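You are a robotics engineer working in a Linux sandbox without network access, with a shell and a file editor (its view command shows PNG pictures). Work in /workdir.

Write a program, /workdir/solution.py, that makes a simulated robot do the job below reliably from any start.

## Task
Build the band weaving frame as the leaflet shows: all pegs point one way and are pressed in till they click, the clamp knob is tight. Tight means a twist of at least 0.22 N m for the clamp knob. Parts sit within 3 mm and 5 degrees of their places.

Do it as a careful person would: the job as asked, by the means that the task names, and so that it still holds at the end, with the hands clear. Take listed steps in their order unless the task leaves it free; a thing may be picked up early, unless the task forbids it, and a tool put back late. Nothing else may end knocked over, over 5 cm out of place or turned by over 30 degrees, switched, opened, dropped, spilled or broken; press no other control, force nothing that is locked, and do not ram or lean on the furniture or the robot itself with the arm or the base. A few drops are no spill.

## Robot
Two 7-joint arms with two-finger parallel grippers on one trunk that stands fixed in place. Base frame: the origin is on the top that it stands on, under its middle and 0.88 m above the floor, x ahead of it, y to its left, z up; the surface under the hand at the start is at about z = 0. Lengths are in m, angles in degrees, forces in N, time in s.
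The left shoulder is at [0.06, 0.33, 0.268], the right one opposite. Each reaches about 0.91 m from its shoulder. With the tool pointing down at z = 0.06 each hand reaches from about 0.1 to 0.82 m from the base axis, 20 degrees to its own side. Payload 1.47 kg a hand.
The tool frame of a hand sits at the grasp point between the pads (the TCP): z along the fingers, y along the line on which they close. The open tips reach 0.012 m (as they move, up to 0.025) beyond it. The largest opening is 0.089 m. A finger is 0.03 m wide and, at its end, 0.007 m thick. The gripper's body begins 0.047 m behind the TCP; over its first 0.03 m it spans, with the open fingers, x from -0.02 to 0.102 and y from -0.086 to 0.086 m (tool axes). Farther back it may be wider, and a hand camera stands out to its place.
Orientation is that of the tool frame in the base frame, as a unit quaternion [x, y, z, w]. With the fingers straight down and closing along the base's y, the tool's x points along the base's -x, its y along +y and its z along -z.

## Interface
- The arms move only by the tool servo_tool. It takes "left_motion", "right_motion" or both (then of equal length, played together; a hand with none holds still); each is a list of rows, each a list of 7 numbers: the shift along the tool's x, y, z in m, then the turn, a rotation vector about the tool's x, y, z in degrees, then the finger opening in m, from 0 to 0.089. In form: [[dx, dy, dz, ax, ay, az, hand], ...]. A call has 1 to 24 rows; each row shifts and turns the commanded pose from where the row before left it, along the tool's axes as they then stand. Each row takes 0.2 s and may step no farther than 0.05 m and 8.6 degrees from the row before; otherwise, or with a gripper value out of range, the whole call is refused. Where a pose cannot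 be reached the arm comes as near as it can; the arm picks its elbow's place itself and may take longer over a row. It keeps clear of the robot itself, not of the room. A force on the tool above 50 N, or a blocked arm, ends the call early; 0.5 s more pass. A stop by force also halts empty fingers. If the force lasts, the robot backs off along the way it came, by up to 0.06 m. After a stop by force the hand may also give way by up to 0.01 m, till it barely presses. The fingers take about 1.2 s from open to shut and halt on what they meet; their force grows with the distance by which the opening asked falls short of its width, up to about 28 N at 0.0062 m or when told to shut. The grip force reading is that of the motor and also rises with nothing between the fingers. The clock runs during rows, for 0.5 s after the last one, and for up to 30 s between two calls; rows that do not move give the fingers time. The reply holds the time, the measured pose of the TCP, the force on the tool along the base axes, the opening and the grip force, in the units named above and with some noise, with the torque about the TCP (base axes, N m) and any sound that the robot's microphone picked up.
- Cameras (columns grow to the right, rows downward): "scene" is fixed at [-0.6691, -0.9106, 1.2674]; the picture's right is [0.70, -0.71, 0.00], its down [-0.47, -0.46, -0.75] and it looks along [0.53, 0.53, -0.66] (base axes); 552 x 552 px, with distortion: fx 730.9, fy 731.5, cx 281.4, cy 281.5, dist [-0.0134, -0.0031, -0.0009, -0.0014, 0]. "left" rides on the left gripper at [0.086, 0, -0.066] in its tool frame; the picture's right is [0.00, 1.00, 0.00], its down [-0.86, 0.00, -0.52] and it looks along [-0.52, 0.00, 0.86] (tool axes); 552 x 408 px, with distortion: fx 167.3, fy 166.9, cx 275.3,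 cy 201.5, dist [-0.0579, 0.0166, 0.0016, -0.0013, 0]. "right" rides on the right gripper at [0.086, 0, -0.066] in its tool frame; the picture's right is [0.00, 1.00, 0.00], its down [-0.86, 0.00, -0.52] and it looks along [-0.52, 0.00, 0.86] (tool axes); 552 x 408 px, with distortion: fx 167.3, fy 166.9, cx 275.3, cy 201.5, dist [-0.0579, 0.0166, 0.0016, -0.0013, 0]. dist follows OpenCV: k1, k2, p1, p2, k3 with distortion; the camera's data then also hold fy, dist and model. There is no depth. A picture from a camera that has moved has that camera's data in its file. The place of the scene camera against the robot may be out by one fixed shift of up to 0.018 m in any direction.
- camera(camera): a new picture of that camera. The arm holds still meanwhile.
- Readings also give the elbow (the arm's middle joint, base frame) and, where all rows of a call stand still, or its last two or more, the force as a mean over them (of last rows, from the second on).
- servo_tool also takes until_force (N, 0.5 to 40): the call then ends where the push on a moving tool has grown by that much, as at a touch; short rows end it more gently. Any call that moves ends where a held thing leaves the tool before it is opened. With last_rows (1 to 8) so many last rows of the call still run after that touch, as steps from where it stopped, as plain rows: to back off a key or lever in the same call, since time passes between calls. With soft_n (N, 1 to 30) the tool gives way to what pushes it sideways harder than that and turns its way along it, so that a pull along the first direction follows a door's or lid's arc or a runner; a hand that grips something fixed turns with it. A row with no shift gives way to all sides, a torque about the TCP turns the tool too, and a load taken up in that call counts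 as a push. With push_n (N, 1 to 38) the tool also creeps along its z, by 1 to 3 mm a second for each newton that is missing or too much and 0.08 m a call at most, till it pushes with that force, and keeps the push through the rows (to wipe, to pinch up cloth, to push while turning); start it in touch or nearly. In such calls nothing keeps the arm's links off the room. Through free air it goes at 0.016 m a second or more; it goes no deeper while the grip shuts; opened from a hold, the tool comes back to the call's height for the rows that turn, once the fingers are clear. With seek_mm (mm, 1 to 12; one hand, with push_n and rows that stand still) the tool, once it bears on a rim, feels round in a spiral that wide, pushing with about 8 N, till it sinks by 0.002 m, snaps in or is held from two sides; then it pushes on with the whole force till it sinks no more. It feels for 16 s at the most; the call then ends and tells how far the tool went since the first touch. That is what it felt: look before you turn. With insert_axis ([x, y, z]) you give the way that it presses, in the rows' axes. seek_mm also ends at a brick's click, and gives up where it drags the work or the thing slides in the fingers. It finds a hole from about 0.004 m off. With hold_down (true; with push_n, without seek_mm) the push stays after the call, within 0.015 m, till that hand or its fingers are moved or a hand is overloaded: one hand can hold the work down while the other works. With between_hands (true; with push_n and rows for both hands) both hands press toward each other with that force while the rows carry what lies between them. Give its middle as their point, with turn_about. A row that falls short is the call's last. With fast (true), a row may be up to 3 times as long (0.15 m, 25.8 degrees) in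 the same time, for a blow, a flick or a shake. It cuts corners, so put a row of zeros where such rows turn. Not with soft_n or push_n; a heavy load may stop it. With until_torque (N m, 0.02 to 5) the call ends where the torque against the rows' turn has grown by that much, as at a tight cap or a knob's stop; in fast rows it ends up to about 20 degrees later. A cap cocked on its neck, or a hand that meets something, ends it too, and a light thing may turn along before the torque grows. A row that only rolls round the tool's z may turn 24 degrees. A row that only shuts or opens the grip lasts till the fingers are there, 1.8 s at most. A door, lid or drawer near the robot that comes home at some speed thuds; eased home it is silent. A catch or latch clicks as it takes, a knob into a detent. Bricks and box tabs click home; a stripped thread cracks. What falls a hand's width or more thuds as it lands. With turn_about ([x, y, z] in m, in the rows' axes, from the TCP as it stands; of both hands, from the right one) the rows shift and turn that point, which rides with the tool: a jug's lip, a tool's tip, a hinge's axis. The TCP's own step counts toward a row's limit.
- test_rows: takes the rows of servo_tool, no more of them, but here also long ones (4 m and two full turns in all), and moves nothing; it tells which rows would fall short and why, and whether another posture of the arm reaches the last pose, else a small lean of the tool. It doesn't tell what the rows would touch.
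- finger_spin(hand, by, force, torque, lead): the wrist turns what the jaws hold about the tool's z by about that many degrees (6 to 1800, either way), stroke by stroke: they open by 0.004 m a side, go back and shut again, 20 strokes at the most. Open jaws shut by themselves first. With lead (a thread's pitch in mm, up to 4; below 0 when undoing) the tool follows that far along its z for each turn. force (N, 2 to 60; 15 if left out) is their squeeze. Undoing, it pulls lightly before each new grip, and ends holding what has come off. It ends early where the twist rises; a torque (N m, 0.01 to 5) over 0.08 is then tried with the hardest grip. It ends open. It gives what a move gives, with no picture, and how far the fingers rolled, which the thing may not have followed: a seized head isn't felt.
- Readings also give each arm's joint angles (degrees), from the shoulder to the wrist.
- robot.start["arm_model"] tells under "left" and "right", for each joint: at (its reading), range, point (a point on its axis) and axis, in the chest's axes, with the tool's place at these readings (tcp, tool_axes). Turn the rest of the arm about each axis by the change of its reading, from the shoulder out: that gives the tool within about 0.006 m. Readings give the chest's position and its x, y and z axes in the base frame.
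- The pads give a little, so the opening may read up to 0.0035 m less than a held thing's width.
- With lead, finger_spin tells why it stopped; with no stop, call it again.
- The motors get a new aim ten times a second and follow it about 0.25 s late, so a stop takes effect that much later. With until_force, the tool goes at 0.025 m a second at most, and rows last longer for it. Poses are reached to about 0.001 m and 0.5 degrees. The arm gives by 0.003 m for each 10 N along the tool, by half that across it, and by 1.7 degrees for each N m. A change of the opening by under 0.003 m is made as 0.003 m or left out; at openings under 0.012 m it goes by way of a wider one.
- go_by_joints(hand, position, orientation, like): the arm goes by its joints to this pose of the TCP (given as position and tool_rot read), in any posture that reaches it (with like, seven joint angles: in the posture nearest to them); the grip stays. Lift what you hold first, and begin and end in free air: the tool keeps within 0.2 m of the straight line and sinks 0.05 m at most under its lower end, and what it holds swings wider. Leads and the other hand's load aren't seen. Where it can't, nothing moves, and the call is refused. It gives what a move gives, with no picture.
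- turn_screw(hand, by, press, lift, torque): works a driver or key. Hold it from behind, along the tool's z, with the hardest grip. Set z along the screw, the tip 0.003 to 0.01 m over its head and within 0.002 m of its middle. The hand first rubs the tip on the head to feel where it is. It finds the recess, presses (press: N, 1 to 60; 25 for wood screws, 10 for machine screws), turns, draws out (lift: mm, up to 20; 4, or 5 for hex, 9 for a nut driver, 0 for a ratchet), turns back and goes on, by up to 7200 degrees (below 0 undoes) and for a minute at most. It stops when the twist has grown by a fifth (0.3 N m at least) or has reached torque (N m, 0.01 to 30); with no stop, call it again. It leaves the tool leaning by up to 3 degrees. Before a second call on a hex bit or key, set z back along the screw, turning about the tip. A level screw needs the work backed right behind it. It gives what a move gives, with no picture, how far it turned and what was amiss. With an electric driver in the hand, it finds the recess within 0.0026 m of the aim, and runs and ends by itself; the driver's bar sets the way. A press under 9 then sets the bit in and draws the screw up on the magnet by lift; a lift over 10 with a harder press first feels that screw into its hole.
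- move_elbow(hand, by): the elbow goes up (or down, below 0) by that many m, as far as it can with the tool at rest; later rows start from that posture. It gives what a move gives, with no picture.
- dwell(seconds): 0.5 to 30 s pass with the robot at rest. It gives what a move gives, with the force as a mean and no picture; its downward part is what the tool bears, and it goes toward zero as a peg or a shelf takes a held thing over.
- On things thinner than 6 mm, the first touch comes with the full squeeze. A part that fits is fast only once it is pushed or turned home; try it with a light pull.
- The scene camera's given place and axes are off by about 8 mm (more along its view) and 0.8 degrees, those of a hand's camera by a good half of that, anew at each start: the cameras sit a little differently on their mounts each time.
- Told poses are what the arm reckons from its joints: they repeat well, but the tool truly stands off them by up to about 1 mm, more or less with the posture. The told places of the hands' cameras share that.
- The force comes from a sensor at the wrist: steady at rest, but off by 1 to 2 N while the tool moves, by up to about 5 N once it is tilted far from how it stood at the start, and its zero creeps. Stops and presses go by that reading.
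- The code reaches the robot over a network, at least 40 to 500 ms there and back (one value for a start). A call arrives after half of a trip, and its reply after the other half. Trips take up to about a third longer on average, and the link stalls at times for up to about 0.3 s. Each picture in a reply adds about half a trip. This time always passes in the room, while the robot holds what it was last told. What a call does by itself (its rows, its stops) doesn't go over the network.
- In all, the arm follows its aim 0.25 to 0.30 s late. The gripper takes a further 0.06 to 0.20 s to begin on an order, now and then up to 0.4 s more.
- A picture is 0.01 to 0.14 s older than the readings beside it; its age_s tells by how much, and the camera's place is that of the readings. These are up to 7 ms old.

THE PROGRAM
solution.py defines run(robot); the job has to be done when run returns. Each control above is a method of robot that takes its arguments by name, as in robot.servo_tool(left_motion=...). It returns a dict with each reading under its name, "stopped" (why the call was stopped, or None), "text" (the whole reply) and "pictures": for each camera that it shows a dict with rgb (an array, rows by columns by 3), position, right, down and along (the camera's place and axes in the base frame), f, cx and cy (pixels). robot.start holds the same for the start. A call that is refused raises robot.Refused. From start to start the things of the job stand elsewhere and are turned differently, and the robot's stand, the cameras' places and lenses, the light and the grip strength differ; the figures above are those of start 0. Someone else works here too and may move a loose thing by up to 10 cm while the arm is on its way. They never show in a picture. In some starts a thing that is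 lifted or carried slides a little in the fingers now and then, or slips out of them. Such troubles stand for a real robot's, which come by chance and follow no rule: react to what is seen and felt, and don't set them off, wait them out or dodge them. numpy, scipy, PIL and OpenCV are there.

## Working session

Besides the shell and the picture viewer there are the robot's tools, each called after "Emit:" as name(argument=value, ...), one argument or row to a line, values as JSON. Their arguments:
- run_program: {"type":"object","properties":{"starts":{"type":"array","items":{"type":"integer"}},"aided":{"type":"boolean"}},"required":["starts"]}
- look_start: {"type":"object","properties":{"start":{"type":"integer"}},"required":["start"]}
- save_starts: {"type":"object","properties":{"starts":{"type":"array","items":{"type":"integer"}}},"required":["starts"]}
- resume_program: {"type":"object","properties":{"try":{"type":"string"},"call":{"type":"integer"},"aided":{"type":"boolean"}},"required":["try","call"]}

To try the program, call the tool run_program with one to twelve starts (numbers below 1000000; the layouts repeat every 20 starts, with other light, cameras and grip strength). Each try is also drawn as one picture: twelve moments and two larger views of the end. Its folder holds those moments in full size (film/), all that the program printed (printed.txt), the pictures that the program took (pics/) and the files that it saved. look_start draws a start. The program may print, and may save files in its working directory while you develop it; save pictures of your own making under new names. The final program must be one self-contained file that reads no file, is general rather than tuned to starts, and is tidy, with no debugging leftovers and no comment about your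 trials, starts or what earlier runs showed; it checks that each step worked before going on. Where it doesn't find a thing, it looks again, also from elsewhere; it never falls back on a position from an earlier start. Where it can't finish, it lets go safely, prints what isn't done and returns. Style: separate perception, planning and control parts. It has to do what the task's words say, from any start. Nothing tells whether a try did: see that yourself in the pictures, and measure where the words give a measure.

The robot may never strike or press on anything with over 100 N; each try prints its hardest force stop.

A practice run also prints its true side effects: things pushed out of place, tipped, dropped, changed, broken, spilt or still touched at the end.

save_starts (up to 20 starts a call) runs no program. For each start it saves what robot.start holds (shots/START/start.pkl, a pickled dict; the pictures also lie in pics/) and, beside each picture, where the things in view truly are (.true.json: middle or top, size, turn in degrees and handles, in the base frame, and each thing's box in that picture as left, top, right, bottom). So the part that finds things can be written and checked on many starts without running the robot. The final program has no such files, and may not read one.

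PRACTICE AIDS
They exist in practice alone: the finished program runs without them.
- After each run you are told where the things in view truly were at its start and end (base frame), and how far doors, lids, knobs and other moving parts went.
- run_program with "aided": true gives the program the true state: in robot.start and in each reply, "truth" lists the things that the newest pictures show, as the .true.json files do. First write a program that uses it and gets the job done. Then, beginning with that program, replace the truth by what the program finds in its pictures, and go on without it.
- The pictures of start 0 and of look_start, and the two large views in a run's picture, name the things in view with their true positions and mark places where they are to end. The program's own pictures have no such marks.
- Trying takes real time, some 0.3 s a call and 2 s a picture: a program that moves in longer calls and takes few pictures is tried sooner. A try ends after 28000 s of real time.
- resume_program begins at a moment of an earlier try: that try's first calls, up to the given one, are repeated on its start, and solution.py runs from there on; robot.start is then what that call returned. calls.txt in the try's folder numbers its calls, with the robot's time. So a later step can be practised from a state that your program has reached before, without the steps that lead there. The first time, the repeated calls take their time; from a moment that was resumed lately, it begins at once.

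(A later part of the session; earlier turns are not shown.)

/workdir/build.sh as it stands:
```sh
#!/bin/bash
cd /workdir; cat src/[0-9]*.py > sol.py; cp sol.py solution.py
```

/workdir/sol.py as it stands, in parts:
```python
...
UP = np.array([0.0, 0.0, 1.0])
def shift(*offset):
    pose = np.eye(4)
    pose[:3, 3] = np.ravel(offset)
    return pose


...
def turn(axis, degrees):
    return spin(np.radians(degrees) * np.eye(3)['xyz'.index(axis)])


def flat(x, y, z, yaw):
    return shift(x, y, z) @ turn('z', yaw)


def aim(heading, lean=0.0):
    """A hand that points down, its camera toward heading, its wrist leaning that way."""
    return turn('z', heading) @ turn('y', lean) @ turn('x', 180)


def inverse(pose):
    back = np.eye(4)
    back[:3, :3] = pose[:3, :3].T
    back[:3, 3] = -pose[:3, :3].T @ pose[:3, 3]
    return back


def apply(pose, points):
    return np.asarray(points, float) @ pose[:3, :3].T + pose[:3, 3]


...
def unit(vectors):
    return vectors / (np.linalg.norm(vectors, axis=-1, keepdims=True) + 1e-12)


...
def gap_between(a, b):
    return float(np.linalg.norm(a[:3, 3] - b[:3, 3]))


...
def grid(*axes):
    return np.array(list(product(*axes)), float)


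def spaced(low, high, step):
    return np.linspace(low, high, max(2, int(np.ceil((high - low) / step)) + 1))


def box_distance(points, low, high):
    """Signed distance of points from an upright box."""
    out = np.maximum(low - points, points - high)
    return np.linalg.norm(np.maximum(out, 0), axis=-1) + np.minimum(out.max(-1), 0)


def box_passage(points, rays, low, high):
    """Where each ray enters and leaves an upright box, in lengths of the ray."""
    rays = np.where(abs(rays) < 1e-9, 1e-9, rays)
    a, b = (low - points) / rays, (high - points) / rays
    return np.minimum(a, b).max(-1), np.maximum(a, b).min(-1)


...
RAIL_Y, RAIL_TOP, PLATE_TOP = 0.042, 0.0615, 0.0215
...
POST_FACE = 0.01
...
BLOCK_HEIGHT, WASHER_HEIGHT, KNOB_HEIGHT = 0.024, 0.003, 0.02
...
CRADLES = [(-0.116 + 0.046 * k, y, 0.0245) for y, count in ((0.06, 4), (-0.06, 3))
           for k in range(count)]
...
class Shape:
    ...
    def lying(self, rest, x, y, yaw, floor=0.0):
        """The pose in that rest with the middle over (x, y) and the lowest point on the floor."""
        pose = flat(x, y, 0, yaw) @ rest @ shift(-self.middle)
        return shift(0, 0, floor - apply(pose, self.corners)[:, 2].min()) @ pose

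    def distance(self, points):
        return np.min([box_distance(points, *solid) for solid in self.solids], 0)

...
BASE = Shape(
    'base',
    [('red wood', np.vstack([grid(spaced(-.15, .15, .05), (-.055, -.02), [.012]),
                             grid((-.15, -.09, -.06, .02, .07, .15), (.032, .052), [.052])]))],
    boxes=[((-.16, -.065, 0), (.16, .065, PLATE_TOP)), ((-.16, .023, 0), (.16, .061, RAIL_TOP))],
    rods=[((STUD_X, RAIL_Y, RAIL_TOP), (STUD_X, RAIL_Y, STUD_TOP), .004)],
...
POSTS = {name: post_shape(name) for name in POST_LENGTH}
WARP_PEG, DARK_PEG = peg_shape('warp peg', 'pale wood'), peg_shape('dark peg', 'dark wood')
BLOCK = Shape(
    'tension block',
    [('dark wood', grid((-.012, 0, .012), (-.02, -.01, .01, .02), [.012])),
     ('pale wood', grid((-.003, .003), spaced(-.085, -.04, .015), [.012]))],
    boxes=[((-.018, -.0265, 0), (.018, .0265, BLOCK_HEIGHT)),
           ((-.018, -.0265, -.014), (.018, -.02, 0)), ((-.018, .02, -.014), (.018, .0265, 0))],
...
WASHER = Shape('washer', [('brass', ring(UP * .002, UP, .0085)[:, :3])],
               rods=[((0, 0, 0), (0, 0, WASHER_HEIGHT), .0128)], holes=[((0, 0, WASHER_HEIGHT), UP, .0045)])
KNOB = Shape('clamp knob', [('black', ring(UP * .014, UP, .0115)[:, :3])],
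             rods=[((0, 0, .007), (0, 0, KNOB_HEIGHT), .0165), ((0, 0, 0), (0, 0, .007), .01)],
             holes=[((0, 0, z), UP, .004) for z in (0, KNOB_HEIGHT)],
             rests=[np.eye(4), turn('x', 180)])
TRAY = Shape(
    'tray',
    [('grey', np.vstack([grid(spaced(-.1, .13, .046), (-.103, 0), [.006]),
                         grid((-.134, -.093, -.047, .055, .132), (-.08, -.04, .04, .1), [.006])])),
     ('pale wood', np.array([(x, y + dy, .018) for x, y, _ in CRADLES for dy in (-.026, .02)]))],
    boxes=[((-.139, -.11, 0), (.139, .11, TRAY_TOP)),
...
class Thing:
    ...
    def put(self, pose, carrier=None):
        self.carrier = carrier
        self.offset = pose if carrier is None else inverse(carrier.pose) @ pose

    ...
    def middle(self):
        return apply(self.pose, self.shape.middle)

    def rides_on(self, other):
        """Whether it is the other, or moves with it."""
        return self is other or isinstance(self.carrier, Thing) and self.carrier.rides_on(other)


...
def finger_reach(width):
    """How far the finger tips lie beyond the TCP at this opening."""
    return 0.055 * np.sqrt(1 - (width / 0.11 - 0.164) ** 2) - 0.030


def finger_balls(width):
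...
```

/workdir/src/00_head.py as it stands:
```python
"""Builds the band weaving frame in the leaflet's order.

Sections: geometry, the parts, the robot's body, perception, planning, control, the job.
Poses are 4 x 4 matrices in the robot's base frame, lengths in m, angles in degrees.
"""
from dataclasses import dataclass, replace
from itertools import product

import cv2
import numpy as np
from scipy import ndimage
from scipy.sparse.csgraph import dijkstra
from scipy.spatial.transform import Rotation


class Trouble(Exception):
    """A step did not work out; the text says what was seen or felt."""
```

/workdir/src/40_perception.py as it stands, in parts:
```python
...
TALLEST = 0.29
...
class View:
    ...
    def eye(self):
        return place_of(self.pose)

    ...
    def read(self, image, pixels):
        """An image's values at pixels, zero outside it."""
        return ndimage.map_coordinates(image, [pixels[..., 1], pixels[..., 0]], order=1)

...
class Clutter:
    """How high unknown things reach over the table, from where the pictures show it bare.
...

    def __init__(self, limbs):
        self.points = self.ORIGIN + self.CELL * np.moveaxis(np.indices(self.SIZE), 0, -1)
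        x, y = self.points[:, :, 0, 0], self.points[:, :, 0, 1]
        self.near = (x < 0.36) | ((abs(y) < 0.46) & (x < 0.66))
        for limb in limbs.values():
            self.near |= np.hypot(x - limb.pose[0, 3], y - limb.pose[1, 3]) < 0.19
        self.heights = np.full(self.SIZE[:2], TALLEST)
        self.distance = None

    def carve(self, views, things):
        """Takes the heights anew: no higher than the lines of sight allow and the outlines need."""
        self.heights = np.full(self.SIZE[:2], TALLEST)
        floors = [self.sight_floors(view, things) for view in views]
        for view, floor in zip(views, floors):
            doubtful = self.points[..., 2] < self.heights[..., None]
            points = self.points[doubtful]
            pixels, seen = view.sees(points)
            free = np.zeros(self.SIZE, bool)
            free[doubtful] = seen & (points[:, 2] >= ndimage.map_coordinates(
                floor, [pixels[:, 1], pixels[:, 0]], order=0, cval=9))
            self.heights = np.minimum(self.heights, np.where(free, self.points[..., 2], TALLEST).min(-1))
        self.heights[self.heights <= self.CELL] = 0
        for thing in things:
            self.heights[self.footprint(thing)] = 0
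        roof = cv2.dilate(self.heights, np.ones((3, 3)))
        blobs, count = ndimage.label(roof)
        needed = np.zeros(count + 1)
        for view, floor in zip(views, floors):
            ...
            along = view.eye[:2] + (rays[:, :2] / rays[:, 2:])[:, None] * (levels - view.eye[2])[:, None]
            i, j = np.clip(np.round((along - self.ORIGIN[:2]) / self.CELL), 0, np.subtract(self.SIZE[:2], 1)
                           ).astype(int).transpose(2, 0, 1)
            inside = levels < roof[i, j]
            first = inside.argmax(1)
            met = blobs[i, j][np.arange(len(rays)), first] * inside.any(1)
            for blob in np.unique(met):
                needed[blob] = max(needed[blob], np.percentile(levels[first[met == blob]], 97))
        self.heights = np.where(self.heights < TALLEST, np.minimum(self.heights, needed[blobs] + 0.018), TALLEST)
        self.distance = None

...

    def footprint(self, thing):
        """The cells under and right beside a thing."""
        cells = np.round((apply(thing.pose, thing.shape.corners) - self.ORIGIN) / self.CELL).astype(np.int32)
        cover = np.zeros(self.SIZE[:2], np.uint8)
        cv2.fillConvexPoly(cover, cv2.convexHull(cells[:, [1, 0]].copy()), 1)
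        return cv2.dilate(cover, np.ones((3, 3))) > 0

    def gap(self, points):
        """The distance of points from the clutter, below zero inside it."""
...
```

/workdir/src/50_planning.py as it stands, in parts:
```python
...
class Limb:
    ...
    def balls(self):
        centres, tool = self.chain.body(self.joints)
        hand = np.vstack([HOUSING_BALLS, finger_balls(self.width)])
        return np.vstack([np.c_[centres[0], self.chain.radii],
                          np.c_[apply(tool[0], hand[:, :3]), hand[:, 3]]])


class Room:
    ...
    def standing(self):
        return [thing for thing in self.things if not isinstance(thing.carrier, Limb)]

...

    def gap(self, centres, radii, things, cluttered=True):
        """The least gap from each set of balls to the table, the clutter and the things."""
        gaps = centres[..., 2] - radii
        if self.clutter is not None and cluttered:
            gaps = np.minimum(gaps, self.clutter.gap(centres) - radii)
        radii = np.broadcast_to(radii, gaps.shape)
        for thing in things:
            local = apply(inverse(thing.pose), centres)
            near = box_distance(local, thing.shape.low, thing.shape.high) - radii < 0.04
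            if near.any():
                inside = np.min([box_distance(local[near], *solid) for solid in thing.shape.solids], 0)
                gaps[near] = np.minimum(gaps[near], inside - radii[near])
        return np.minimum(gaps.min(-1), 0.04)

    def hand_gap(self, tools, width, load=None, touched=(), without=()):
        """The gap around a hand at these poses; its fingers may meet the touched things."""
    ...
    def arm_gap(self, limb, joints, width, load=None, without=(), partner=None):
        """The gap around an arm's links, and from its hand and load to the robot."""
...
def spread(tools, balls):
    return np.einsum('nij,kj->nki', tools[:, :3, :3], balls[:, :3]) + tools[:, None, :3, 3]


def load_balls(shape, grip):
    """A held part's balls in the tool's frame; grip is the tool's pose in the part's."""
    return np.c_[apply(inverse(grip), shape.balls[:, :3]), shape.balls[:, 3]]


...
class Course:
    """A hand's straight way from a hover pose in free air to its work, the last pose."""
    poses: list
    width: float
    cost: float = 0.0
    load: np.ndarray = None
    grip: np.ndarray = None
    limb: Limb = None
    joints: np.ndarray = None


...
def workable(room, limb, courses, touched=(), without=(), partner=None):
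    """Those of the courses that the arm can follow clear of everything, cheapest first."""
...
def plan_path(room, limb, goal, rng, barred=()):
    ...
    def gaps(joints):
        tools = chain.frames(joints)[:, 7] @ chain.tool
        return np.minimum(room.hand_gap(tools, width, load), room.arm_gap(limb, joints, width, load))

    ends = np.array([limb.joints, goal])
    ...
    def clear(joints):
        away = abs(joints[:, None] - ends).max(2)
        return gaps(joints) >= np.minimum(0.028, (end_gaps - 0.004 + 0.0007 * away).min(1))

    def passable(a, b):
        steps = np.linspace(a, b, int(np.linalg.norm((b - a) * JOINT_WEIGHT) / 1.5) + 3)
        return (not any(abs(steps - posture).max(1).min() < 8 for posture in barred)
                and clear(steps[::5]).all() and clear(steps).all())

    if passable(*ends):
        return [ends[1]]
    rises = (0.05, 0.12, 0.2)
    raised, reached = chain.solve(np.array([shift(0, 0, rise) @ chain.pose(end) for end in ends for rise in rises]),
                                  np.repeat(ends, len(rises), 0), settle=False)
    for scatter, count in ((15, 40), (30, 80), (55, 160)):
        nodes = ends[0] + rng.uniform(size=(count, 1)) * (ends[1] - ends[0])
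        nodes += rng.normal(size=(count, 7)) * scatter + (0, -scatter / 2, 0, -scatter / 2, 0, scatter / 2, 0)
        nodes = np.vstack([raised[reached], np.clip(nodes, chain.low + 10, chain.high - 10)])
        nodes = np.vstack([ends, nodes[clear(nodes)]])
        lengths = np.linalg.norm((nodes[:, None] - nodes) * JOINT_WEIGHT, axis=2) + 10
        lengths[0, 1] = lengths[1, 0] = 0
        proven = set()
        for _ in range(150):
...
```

View /workdir/tmp/a.png

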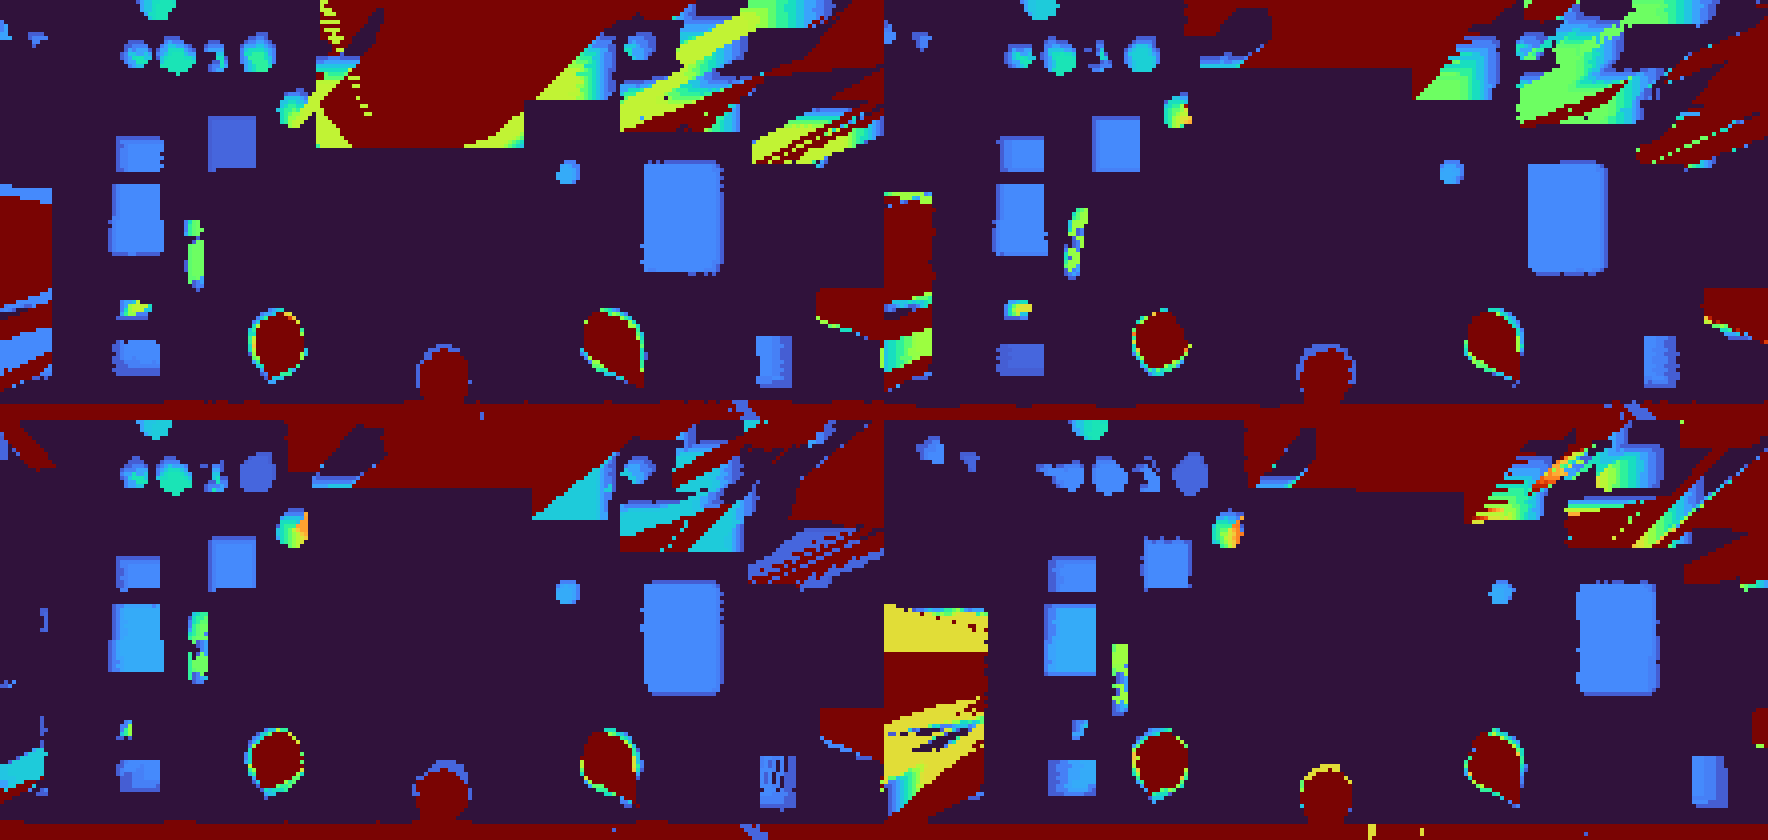

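```bash
cd /workdir && python3 - <<'E'
s=open('src/40_perception.py').read()
a=s.index("        self.heights = np.where(self.heights < TALLEST, np.minimum(self.heights, needed");b=s.index("    def footprint(self")
s=s[:a]+'''        needed[blobs[self.heights == TALLEST]] = TALLEST
        self.heights = np.minimum(self.heights, needed[blobs] + 0.018)
        self.distance = None

    @staticmethod
    def sight_floors(view, things):
        """The height down to which each pixel's line of sight is free, and the pixels that
        show neither the table nor a known thing nor the robot."""
        bare = cv2.morphologyEx((view.colours['table'] > 0.3).astype(np.uint8), cv2.MORPH_CLOSE, np.ones((3, 3)))
        bare = cv2.erode(bare, np.ones((2, 2)))[::2, ::2] > 0
        floors, strange = np.where(bare, 0, np.inf), ~bare & (view.depth[::2, ::2] > 1)
        for thing in things:
            local = inverse(thing.pose) @ view.pose
            alike = sum(view.colours[colour][::2, ::2] for colour, _ in thing.shape.skin) > 0.5
            for low, high in thing.shape.solids[:3]:
                enter, leave = box_passage(local[:3, 3], view.rays @ local[:3, :3].T, low - 0.003, high + 0.003)
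                met = (0 < enter) & (enter < leave)
                strange &= ~met
                height = view.eye[2] + enter * (view.rays @ view.pose[2, :3])
                floors = np.where(met & alike & ~bare, np.where(floors < 1, np.maximum(floors, height), height), floors)
        return floors, strange

'''+s[b:]
s=s.replace("""        floors = [self.sight_floors(view, things) for view in views]
        for view, floor in zip(views, floors):""","""        sights = [(view, *self.sight_floors(view, things)) for view in views]
        for view, floors, _ in sights:""")
s=s.replace("floor, [pixels[:, 1], pixels[:, 0]], order=0, cval=9))","floors, pixels.T[::-1] / 2, order=0, cval=np.inf))")
s=s.replace("""        for view, floor in zip(views, floors):
            rays = view.rays[(floor[::2, ::2] > 1) & (view.depth[::2, ::2] > 1)] @ view.pose[:3, :3].T""","""        for view, _, strange in sights:
            rays = view.rays[strange] @ view.pose[:3, :3].T""")
open('src/40_perception.py','w').write(s)

s=open('src/50_planning.py').read()
s=s.replace("inside = np.min([box_distance(local[near], *solid) for solid in thing.shape.solids], 0)\n                gaps[near] = np.minimum(gaps[near], inside - radii[near])","gaps[near] = np.minimum(gaps[near], thing.shape.distance(local[near]) - radii[near])")
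s=s.replace("""    def __init__(self, limbs):
        self.limbs = limbs
        self.things = []
        self.clutter = None
""","""    def __init__(self, limbs):
        self.limbs = limbs
        self.things = []
        self.clutter = Clutter(limbs)
""")
s=s.replace("""    def gap(self, centres, radii, things, cluttered=True):""","""    def gap(self, centres, radii, things):""")
s=s.replace("""        gaps = centres[..., 2] - radii
        if self.clutter is not None and cluttered:
            gaps = np.minimum(gaps, self.clutter.gap(centres) - radii)
""","""        gaps = np.minimum(centres[..., 2], self.clutter.gap(centres)) - radii
""")
s=s.replace("    grip: np.ndarray = None\n","    grip: object = None\n")
s=s.replace("np.minimum(0.028, (end_gaps - 0.004 + 0.0007 * away).min(1))","np.minimum(0.022, (end_gaps - 0.004 + 0.0005 * away).min(1))")
s=s.replace("""        return np.minimum(room.hand_gap(tools, width, load), room.arm_gap(limb, joints, width, load))
""","""        within = np.min([0.6 - tools[:, 2, 3], 0.15 - tools[:, 2, 2]], 0)
        return np.min([within, room.hand_gap(tools, width, load), room.arm_gap(limb, joints, width, load)], 0)
""")
s=s.replace("rises = (0.05, 0.12, 0.2)","rises = (0.05, 0.1, 0.16, 0.24)")
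s=s.replace("for scatter, count in ((15, 40), (30, 80), (55, 160)):","for scatter, count in ((12, 50), (25, 100), (45, 200)):")
open('src/50_planning.py','w').write(s)
E
cat > src/55_handling.py <<'E'


@dataclass(eq=False)
class Grip:
    """The tool's pose in a part's frame, the width held and the opening to come with."""
    pose: np.ndarray
    width: float
    opening: float
    cost: float = 0.0


def pinch(point, heading, lean, width, below, ahead=0.0):
    """The tool's pose with the finger tips' lowest corner so far below a point, and their
    middle so far from it toward the heading."""
    tip = apply(shift(point) @ turn('z', heading), (ahead, 0, 0.015 * abs(np.sin(np.radians(lean))) - below))
    return shift(tip) @ aim(heading, lean) @ shift(0, 0, -finger_reach(width))


def post_grips(shape):
    length = shape.high[2]
    for rest, (width, half) in zip(shape.rests, ((.036, .01), (.02, .018)) * 2):
        holds = [(length - 0.04, -90, lean, 0) for lean in (-45, -55, -62)]
        holds += [(length / 2, heading, lean, 0.3) for heading in (-90, 90) for lean in (0, -25, 25)]
        for station, heading, lean, cost in holds:
            pose = inverse(rest) @ pinch((0, station, 0), heading, lean, width, half - 0.002)
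            yield Grip(pose, width, width + 0.016, cost)


def peg_grips():
    for lean in (-8, 0, 8):
        yield Grip(pinch((0, -0.0463, 0), -90, lean, .016, .013), .016, .032, 0.1)
    for heading, lean in product((-90, 90), (0, -12, 12, -25, 25, -35, 35)):
        yield Grip(pinch((0, -0.003, 0), heading, lean, .016, .014), .016, .032, 0.2 + abs(lean) / 200)
    for station, heading, lean in ((-.03, -90, 0), (-.03, -90, 6), (0, 90, 0), (0, -90, -20), (0, 90, 20)):
        yield Grip(pinch((0, station, 0), heading, lean, .016, .0068), .016, .032, 0.5)


def disc_grips(height, width, depths):
    for (below, cost), lean in product(depths, (0, 15, 25, 33, -25)):
        if below > 0.02 * abs(np.sin(np.radians(lean))):
            pose = pinch((0, 0, height), 0, lean, width, below, -0.014 * np.sin(np.radians(lean)))
            yield Grip(pose, width, width + 0.016, cost + abs(lean) / 150)


GRIPS = {
    BASE: [Grip(pinch((0, RAIL_Y, RAIL_TOP), heading, lean, .038, .022), .038, .064, abs(lean) / 100)
           for heading in (0, 180) for lean in (0, -15, 15)],
    BLOCK: [Grip(pinch((0, 0, BLOCK_HEIGHT), heading, lean, .036, .022), .036, .05, abs(lean) / 100)
            for heading in (-90, 90) for lean in (0, -15, 15, -28, 28)],
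    WASHER: list(disc_grips(.0015, .0255, ((.0092, 0), (.0009, 0.5)))),
    KNOB: list(disc_grips(.0135, .034, ((.0115, 0),))),
    **dict.fromkeys((WARP_PEG, DARK_PEG), list(peg_grips())),
    **{shape: list(post_grips(shape)) for shape in POSTS.values()}}


def same_turns(shape):
    """The turns that leave a part as it is, each with a cost for using it."""
    if shape in (WASHER, KNOB):
        return [(turn('z', yaw), 0) for yaw in range(0, 360, 30)]
    if shape in (WARP_PEG, DARK_PEG):
        return [(turn('y', roll), abs(roll) / 60) for roll in (0, -12, 12, -24, 24)]
    return [(np.eye(4), 0)]


@dataclass(eq=False)
class Seat:
    """Where a part is to go: a pose on an anchor, or in the room.

    The part comes from the way given, in its own axes. It meets the seat's rim at the entry's
    distance, and the hand leaves it short of the seat by so much.
    """
    offset: np.ndarray
    anchor: Thing = None
    way: tuple = (0, 0, 1)
    entry: float = 0.0
    short: float = 0.0
    cost: float = 0.0

    @property
    def pose(self):
        return self.offset if self.anchor is None else self.anchor.pose @ self.offset

    @property
    def outward(self):
        return self.pose[:3, :3] @ self.way


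def resting_seat(pose, cost=0.0, entry=0.015):
    return Seat(pose, None, pose[2, :3], entry, cost=cost)


class Planner:
    """Chooses arms, grips and places, with the arm that does not work at its rest."""

    def __init__(self, room):
        self.room = room
        self.rests = {}

    def partner(self, limb):
        other = next(other for other in self.room.limbs.values() if other is not limb)
        return self.rests.get(other, other)

    def reachable(self, limb, courses, touched=(), without=()):
        return workable(self.room, limb, courses, touched, without, self.partner(limb))

    def picks(self, limb, thing, grips):
        """Ways to take a thing where it lies."""
        courses = []
        for grip, (twin, cost) in product(grips, same_turns(thing.shape)):
            tool = thing.pose @ twin @ grip.pose
            if tool[2, 2] < -0.42 and abs(tool[2, 1]) < 0.3 and self.room.hand_gap(
                    tool[None], grip.width, touched=[thing])[0] >= 0:
                poses = [shift(0, 0, rise) @ tool for rise in (0.08, 0.03, 0.015, 0)]
                courses.append(Course(poses, grip.opening, grip.cost + cost, grip=grip))
        return self.reachable(limb, courses, touched=[thing])

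    def placings(self, limb, thing, grips, seat):
        """Ways to bring a thing to a seat."""
        courses = []
        for grip, (twin, cost) in product(grips, same_turns(thing.shape)):
            tool = seat.pose @ twin @ grip.pose
            if tool[2, 2] < -0.3:
                lead = seat.entry + 0.018
                poses = [shift(seat.outward * out) @ tool for out in (lead, (lead + seat.short) / 2, seat.short)]
                load = load_balls(thing.shape, grip.pose) - (0, 0, 0, 0.002)
                courses.append(Course(poses, grip.opening, seat.cost + cost, load, grip))
        return self.reachable(limb, courses, [seat.anchor], [thing])

    def moves(self, thing, seat, ends=None):
        """The pick that leads most cheaply straight to the seat, and that cost."""
        best = (None, np.inf)
        for limb in self.room.limbs.values():
            placings = self.placings(limb, thing, GRIPS[thing.shape], seat) if ends is None else ends[limb]
            costs = {course.grip: course.cost for course in placings[::-1]}
            for pick in self.picks(limb, thing, costs):
                if pick.cost + costs[pick.grip] < best[1]:
                    best = (pick, pick.cost + costs[pick.grip])
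        return best

    def stopovers(self, thing, seat):
        """Free places for a thing from which a pick leads straight to the seat, the best first."""
        shape, room = thing.shape, self.room
        others = [other for other in room.standing() if other is not thing]
        places = []
        for tray in (other for other in others if other.shape is TRAY and shape in (WARP_PEG, DARK_PEG)):
            places += [Seat(shift(cradle), tray, entry=0.012) for cradle in CRADLES
                       if all(gap_between(other.pose, tray.pose @ shift(cradle)) > 0.02 for other in others)]
        spots = [(x, y, yaw) for x, y, yaw in grid(np.arange(0.18, 0.41, 0.03), np.arange(-0.5, 0.5, 0.03),
                                                   [0] if shape in (WASHER, KNOB) else range(0, 360, 30))]
        poses = np.array([shape.lying(shape.rests[0], *spot) for spot in spots])
        gaps = room.gap(spread(poses, shape.balls) + 0.03 * UP * 0, shape.balls[:, 3], others, floor=False)
        costs = 0.5 + 30 * (0.04 - gaps) + [2 * np.hypot(x - 0.32, (y - thing.middle[1]) / 2) for x, y, _ in spots]
        places += [resting_seat(poses[k], costs[k]) for k in np.argsort(costs) if gaps[k] > 0.016][:400]
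        ends = {limb: self.placings(limb, thing, GRIPS[shape], seat) for limb in room.limbs.values()}
        was = (thing.offset, thing.carrier)
        for place in places:
            thing.put(place.pose)
            onward = self.moves(thing, seat, ends)[1]
            thing.offset, thing.carrier = was
            if onward < np.inf:
                yield replace(place, cost=place.cost + onward)

    def first_pick(self, thing, seat):
        """The pick to begin with: straight to the seat if that goes well, else to a stopover."""
        pick, cost = self.moves(thing, seat)
        if cost > 3.0:
            for place in islice(self.stopovers(thing, seat), 12):
                other, other_cost = self.moves(thing, place)
                if other_cost - 1.0 < cost:
                    return other, place
        if pick is None:
            raise Trouble(f'no hand can bring the {thing.shape.name} to its place')
        return pick, seat

    def backings(self, holder, post, height, pressing):
        """Ways to set shut finger tips behind a post while the other arm works at its front."""
        courses, tips = [], finger_balls(0.0)
        for heading, lean, roll in product(range(0, 181, 30), (30, 45, 60, 75), range(0, 360, 90)):
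            hand = aim(heading, lean) @ turn('z', roll)
            centres = apply(hand, tips[:, :3])
            depth = centres[:, 1] - tips[:, 3]
            touch = centres[depth < depth.min() + 0.0015].mean(0)
            tool = post.pose @ shift(np.subtract((0, POST_FACE, height), (touch[0], depth.min(), touch[2]))) @ hand
            poses = [shift(post.pose[:3, 1] * out) @ tool for out in (0.035, 0.001)]
            courses.append(Course(poses, 0.0, abs(heading - 90) / 120 + (75 - lean) / 120))
        return workable(self.room, holder, courses, [post], partner=pressing)

    def outlooks(self, limb, camera, target, aims):
        """Ways to look at a target, from (heading, lean, distance) in the order of liking."""
        sight = camera[:3, 3] + np.outer([distance for _, _, distance in aims], unit(np.array([-0.2, 0, 1.0])))
        poses = [shift(target) @ aim(heading, lean) @ shift(-point) for (heading, lean, _), point in zip(aims, sight)]
        found = self.reachable(limb, [Course([pose], limb.width, 0.1 * k) for k, pose in enumerate(poses)])
        return sorted(found, key=lambda course: course.cost + 8 * gap_between(*course.poses))

    def work_places(self, base):
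        """Free places for the base at which both arms work well: the pegs' heads toward the far
        side, the posts toward the robot."""
        others = [other for other in self.room.standing() if not other.rides_on(base)]
        spots = grid(np.arange(0.27, 0.335, 0.01), np.arange(-0.2, 0.15, 0.01), np.arange(85, 116, 5))
        poses = np.array([flat(x, y, 0, yaw) for x, y, yaw in spots])
        rim = np.vstack([grid(spaced(-.16, .16, .01), (-.065, .065), [.004]), grid((-.16, .16), spaced(-.065, .065, .01), [.004]),
                         grid(spaced(-.14, .14, .02), spaced(-.05, .05, .02), [.004])])
        gaps = self.room.gap(spread(poses, rim), 0.0, others, floor=False)
        costs = (np.abs(spots - (0.31, 0.08, 100)) / (0.05, 0.12, 25)).sum(1) + 120 * np.maximum(0, 0.022 - gaps)
        return [resting_seat(poses[k], costs[k]) for k in np.argsort(costs) if gaps[k] > 0.008][:60:3]
E
python3 - <<'E'
import re
s=open('/workdir/src/50_planning.py').read()
s=s.replace("def gap(self, centres, radii, things):","def gap(self, centres, radii, things, floor=True):")
s=s.replace("        gaps = np.minimum(centres[..., 2], self.clutter.gap(centres)) - radii\n","        gaps = np.minimum(centres[..., 2] if floor else 1.0, self.clutter.gap(centres)) - radii\n")
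open('/workdir/src/50_planning.py','w').write(s)
s=open('/workdir/src/55_handling.py').read().replace(" + 0.03 * UP * 0","")
open('/workdir/src/55_handling.py','w').write(s)
s=open('/workdir/src/00_head.py').read().replace("import product","import islice, product")
open('/workdir/src/00_head.py','w').write(s)
E
./build.sh && python3 -c "import sol" && echo ok
```

```text
ok
```

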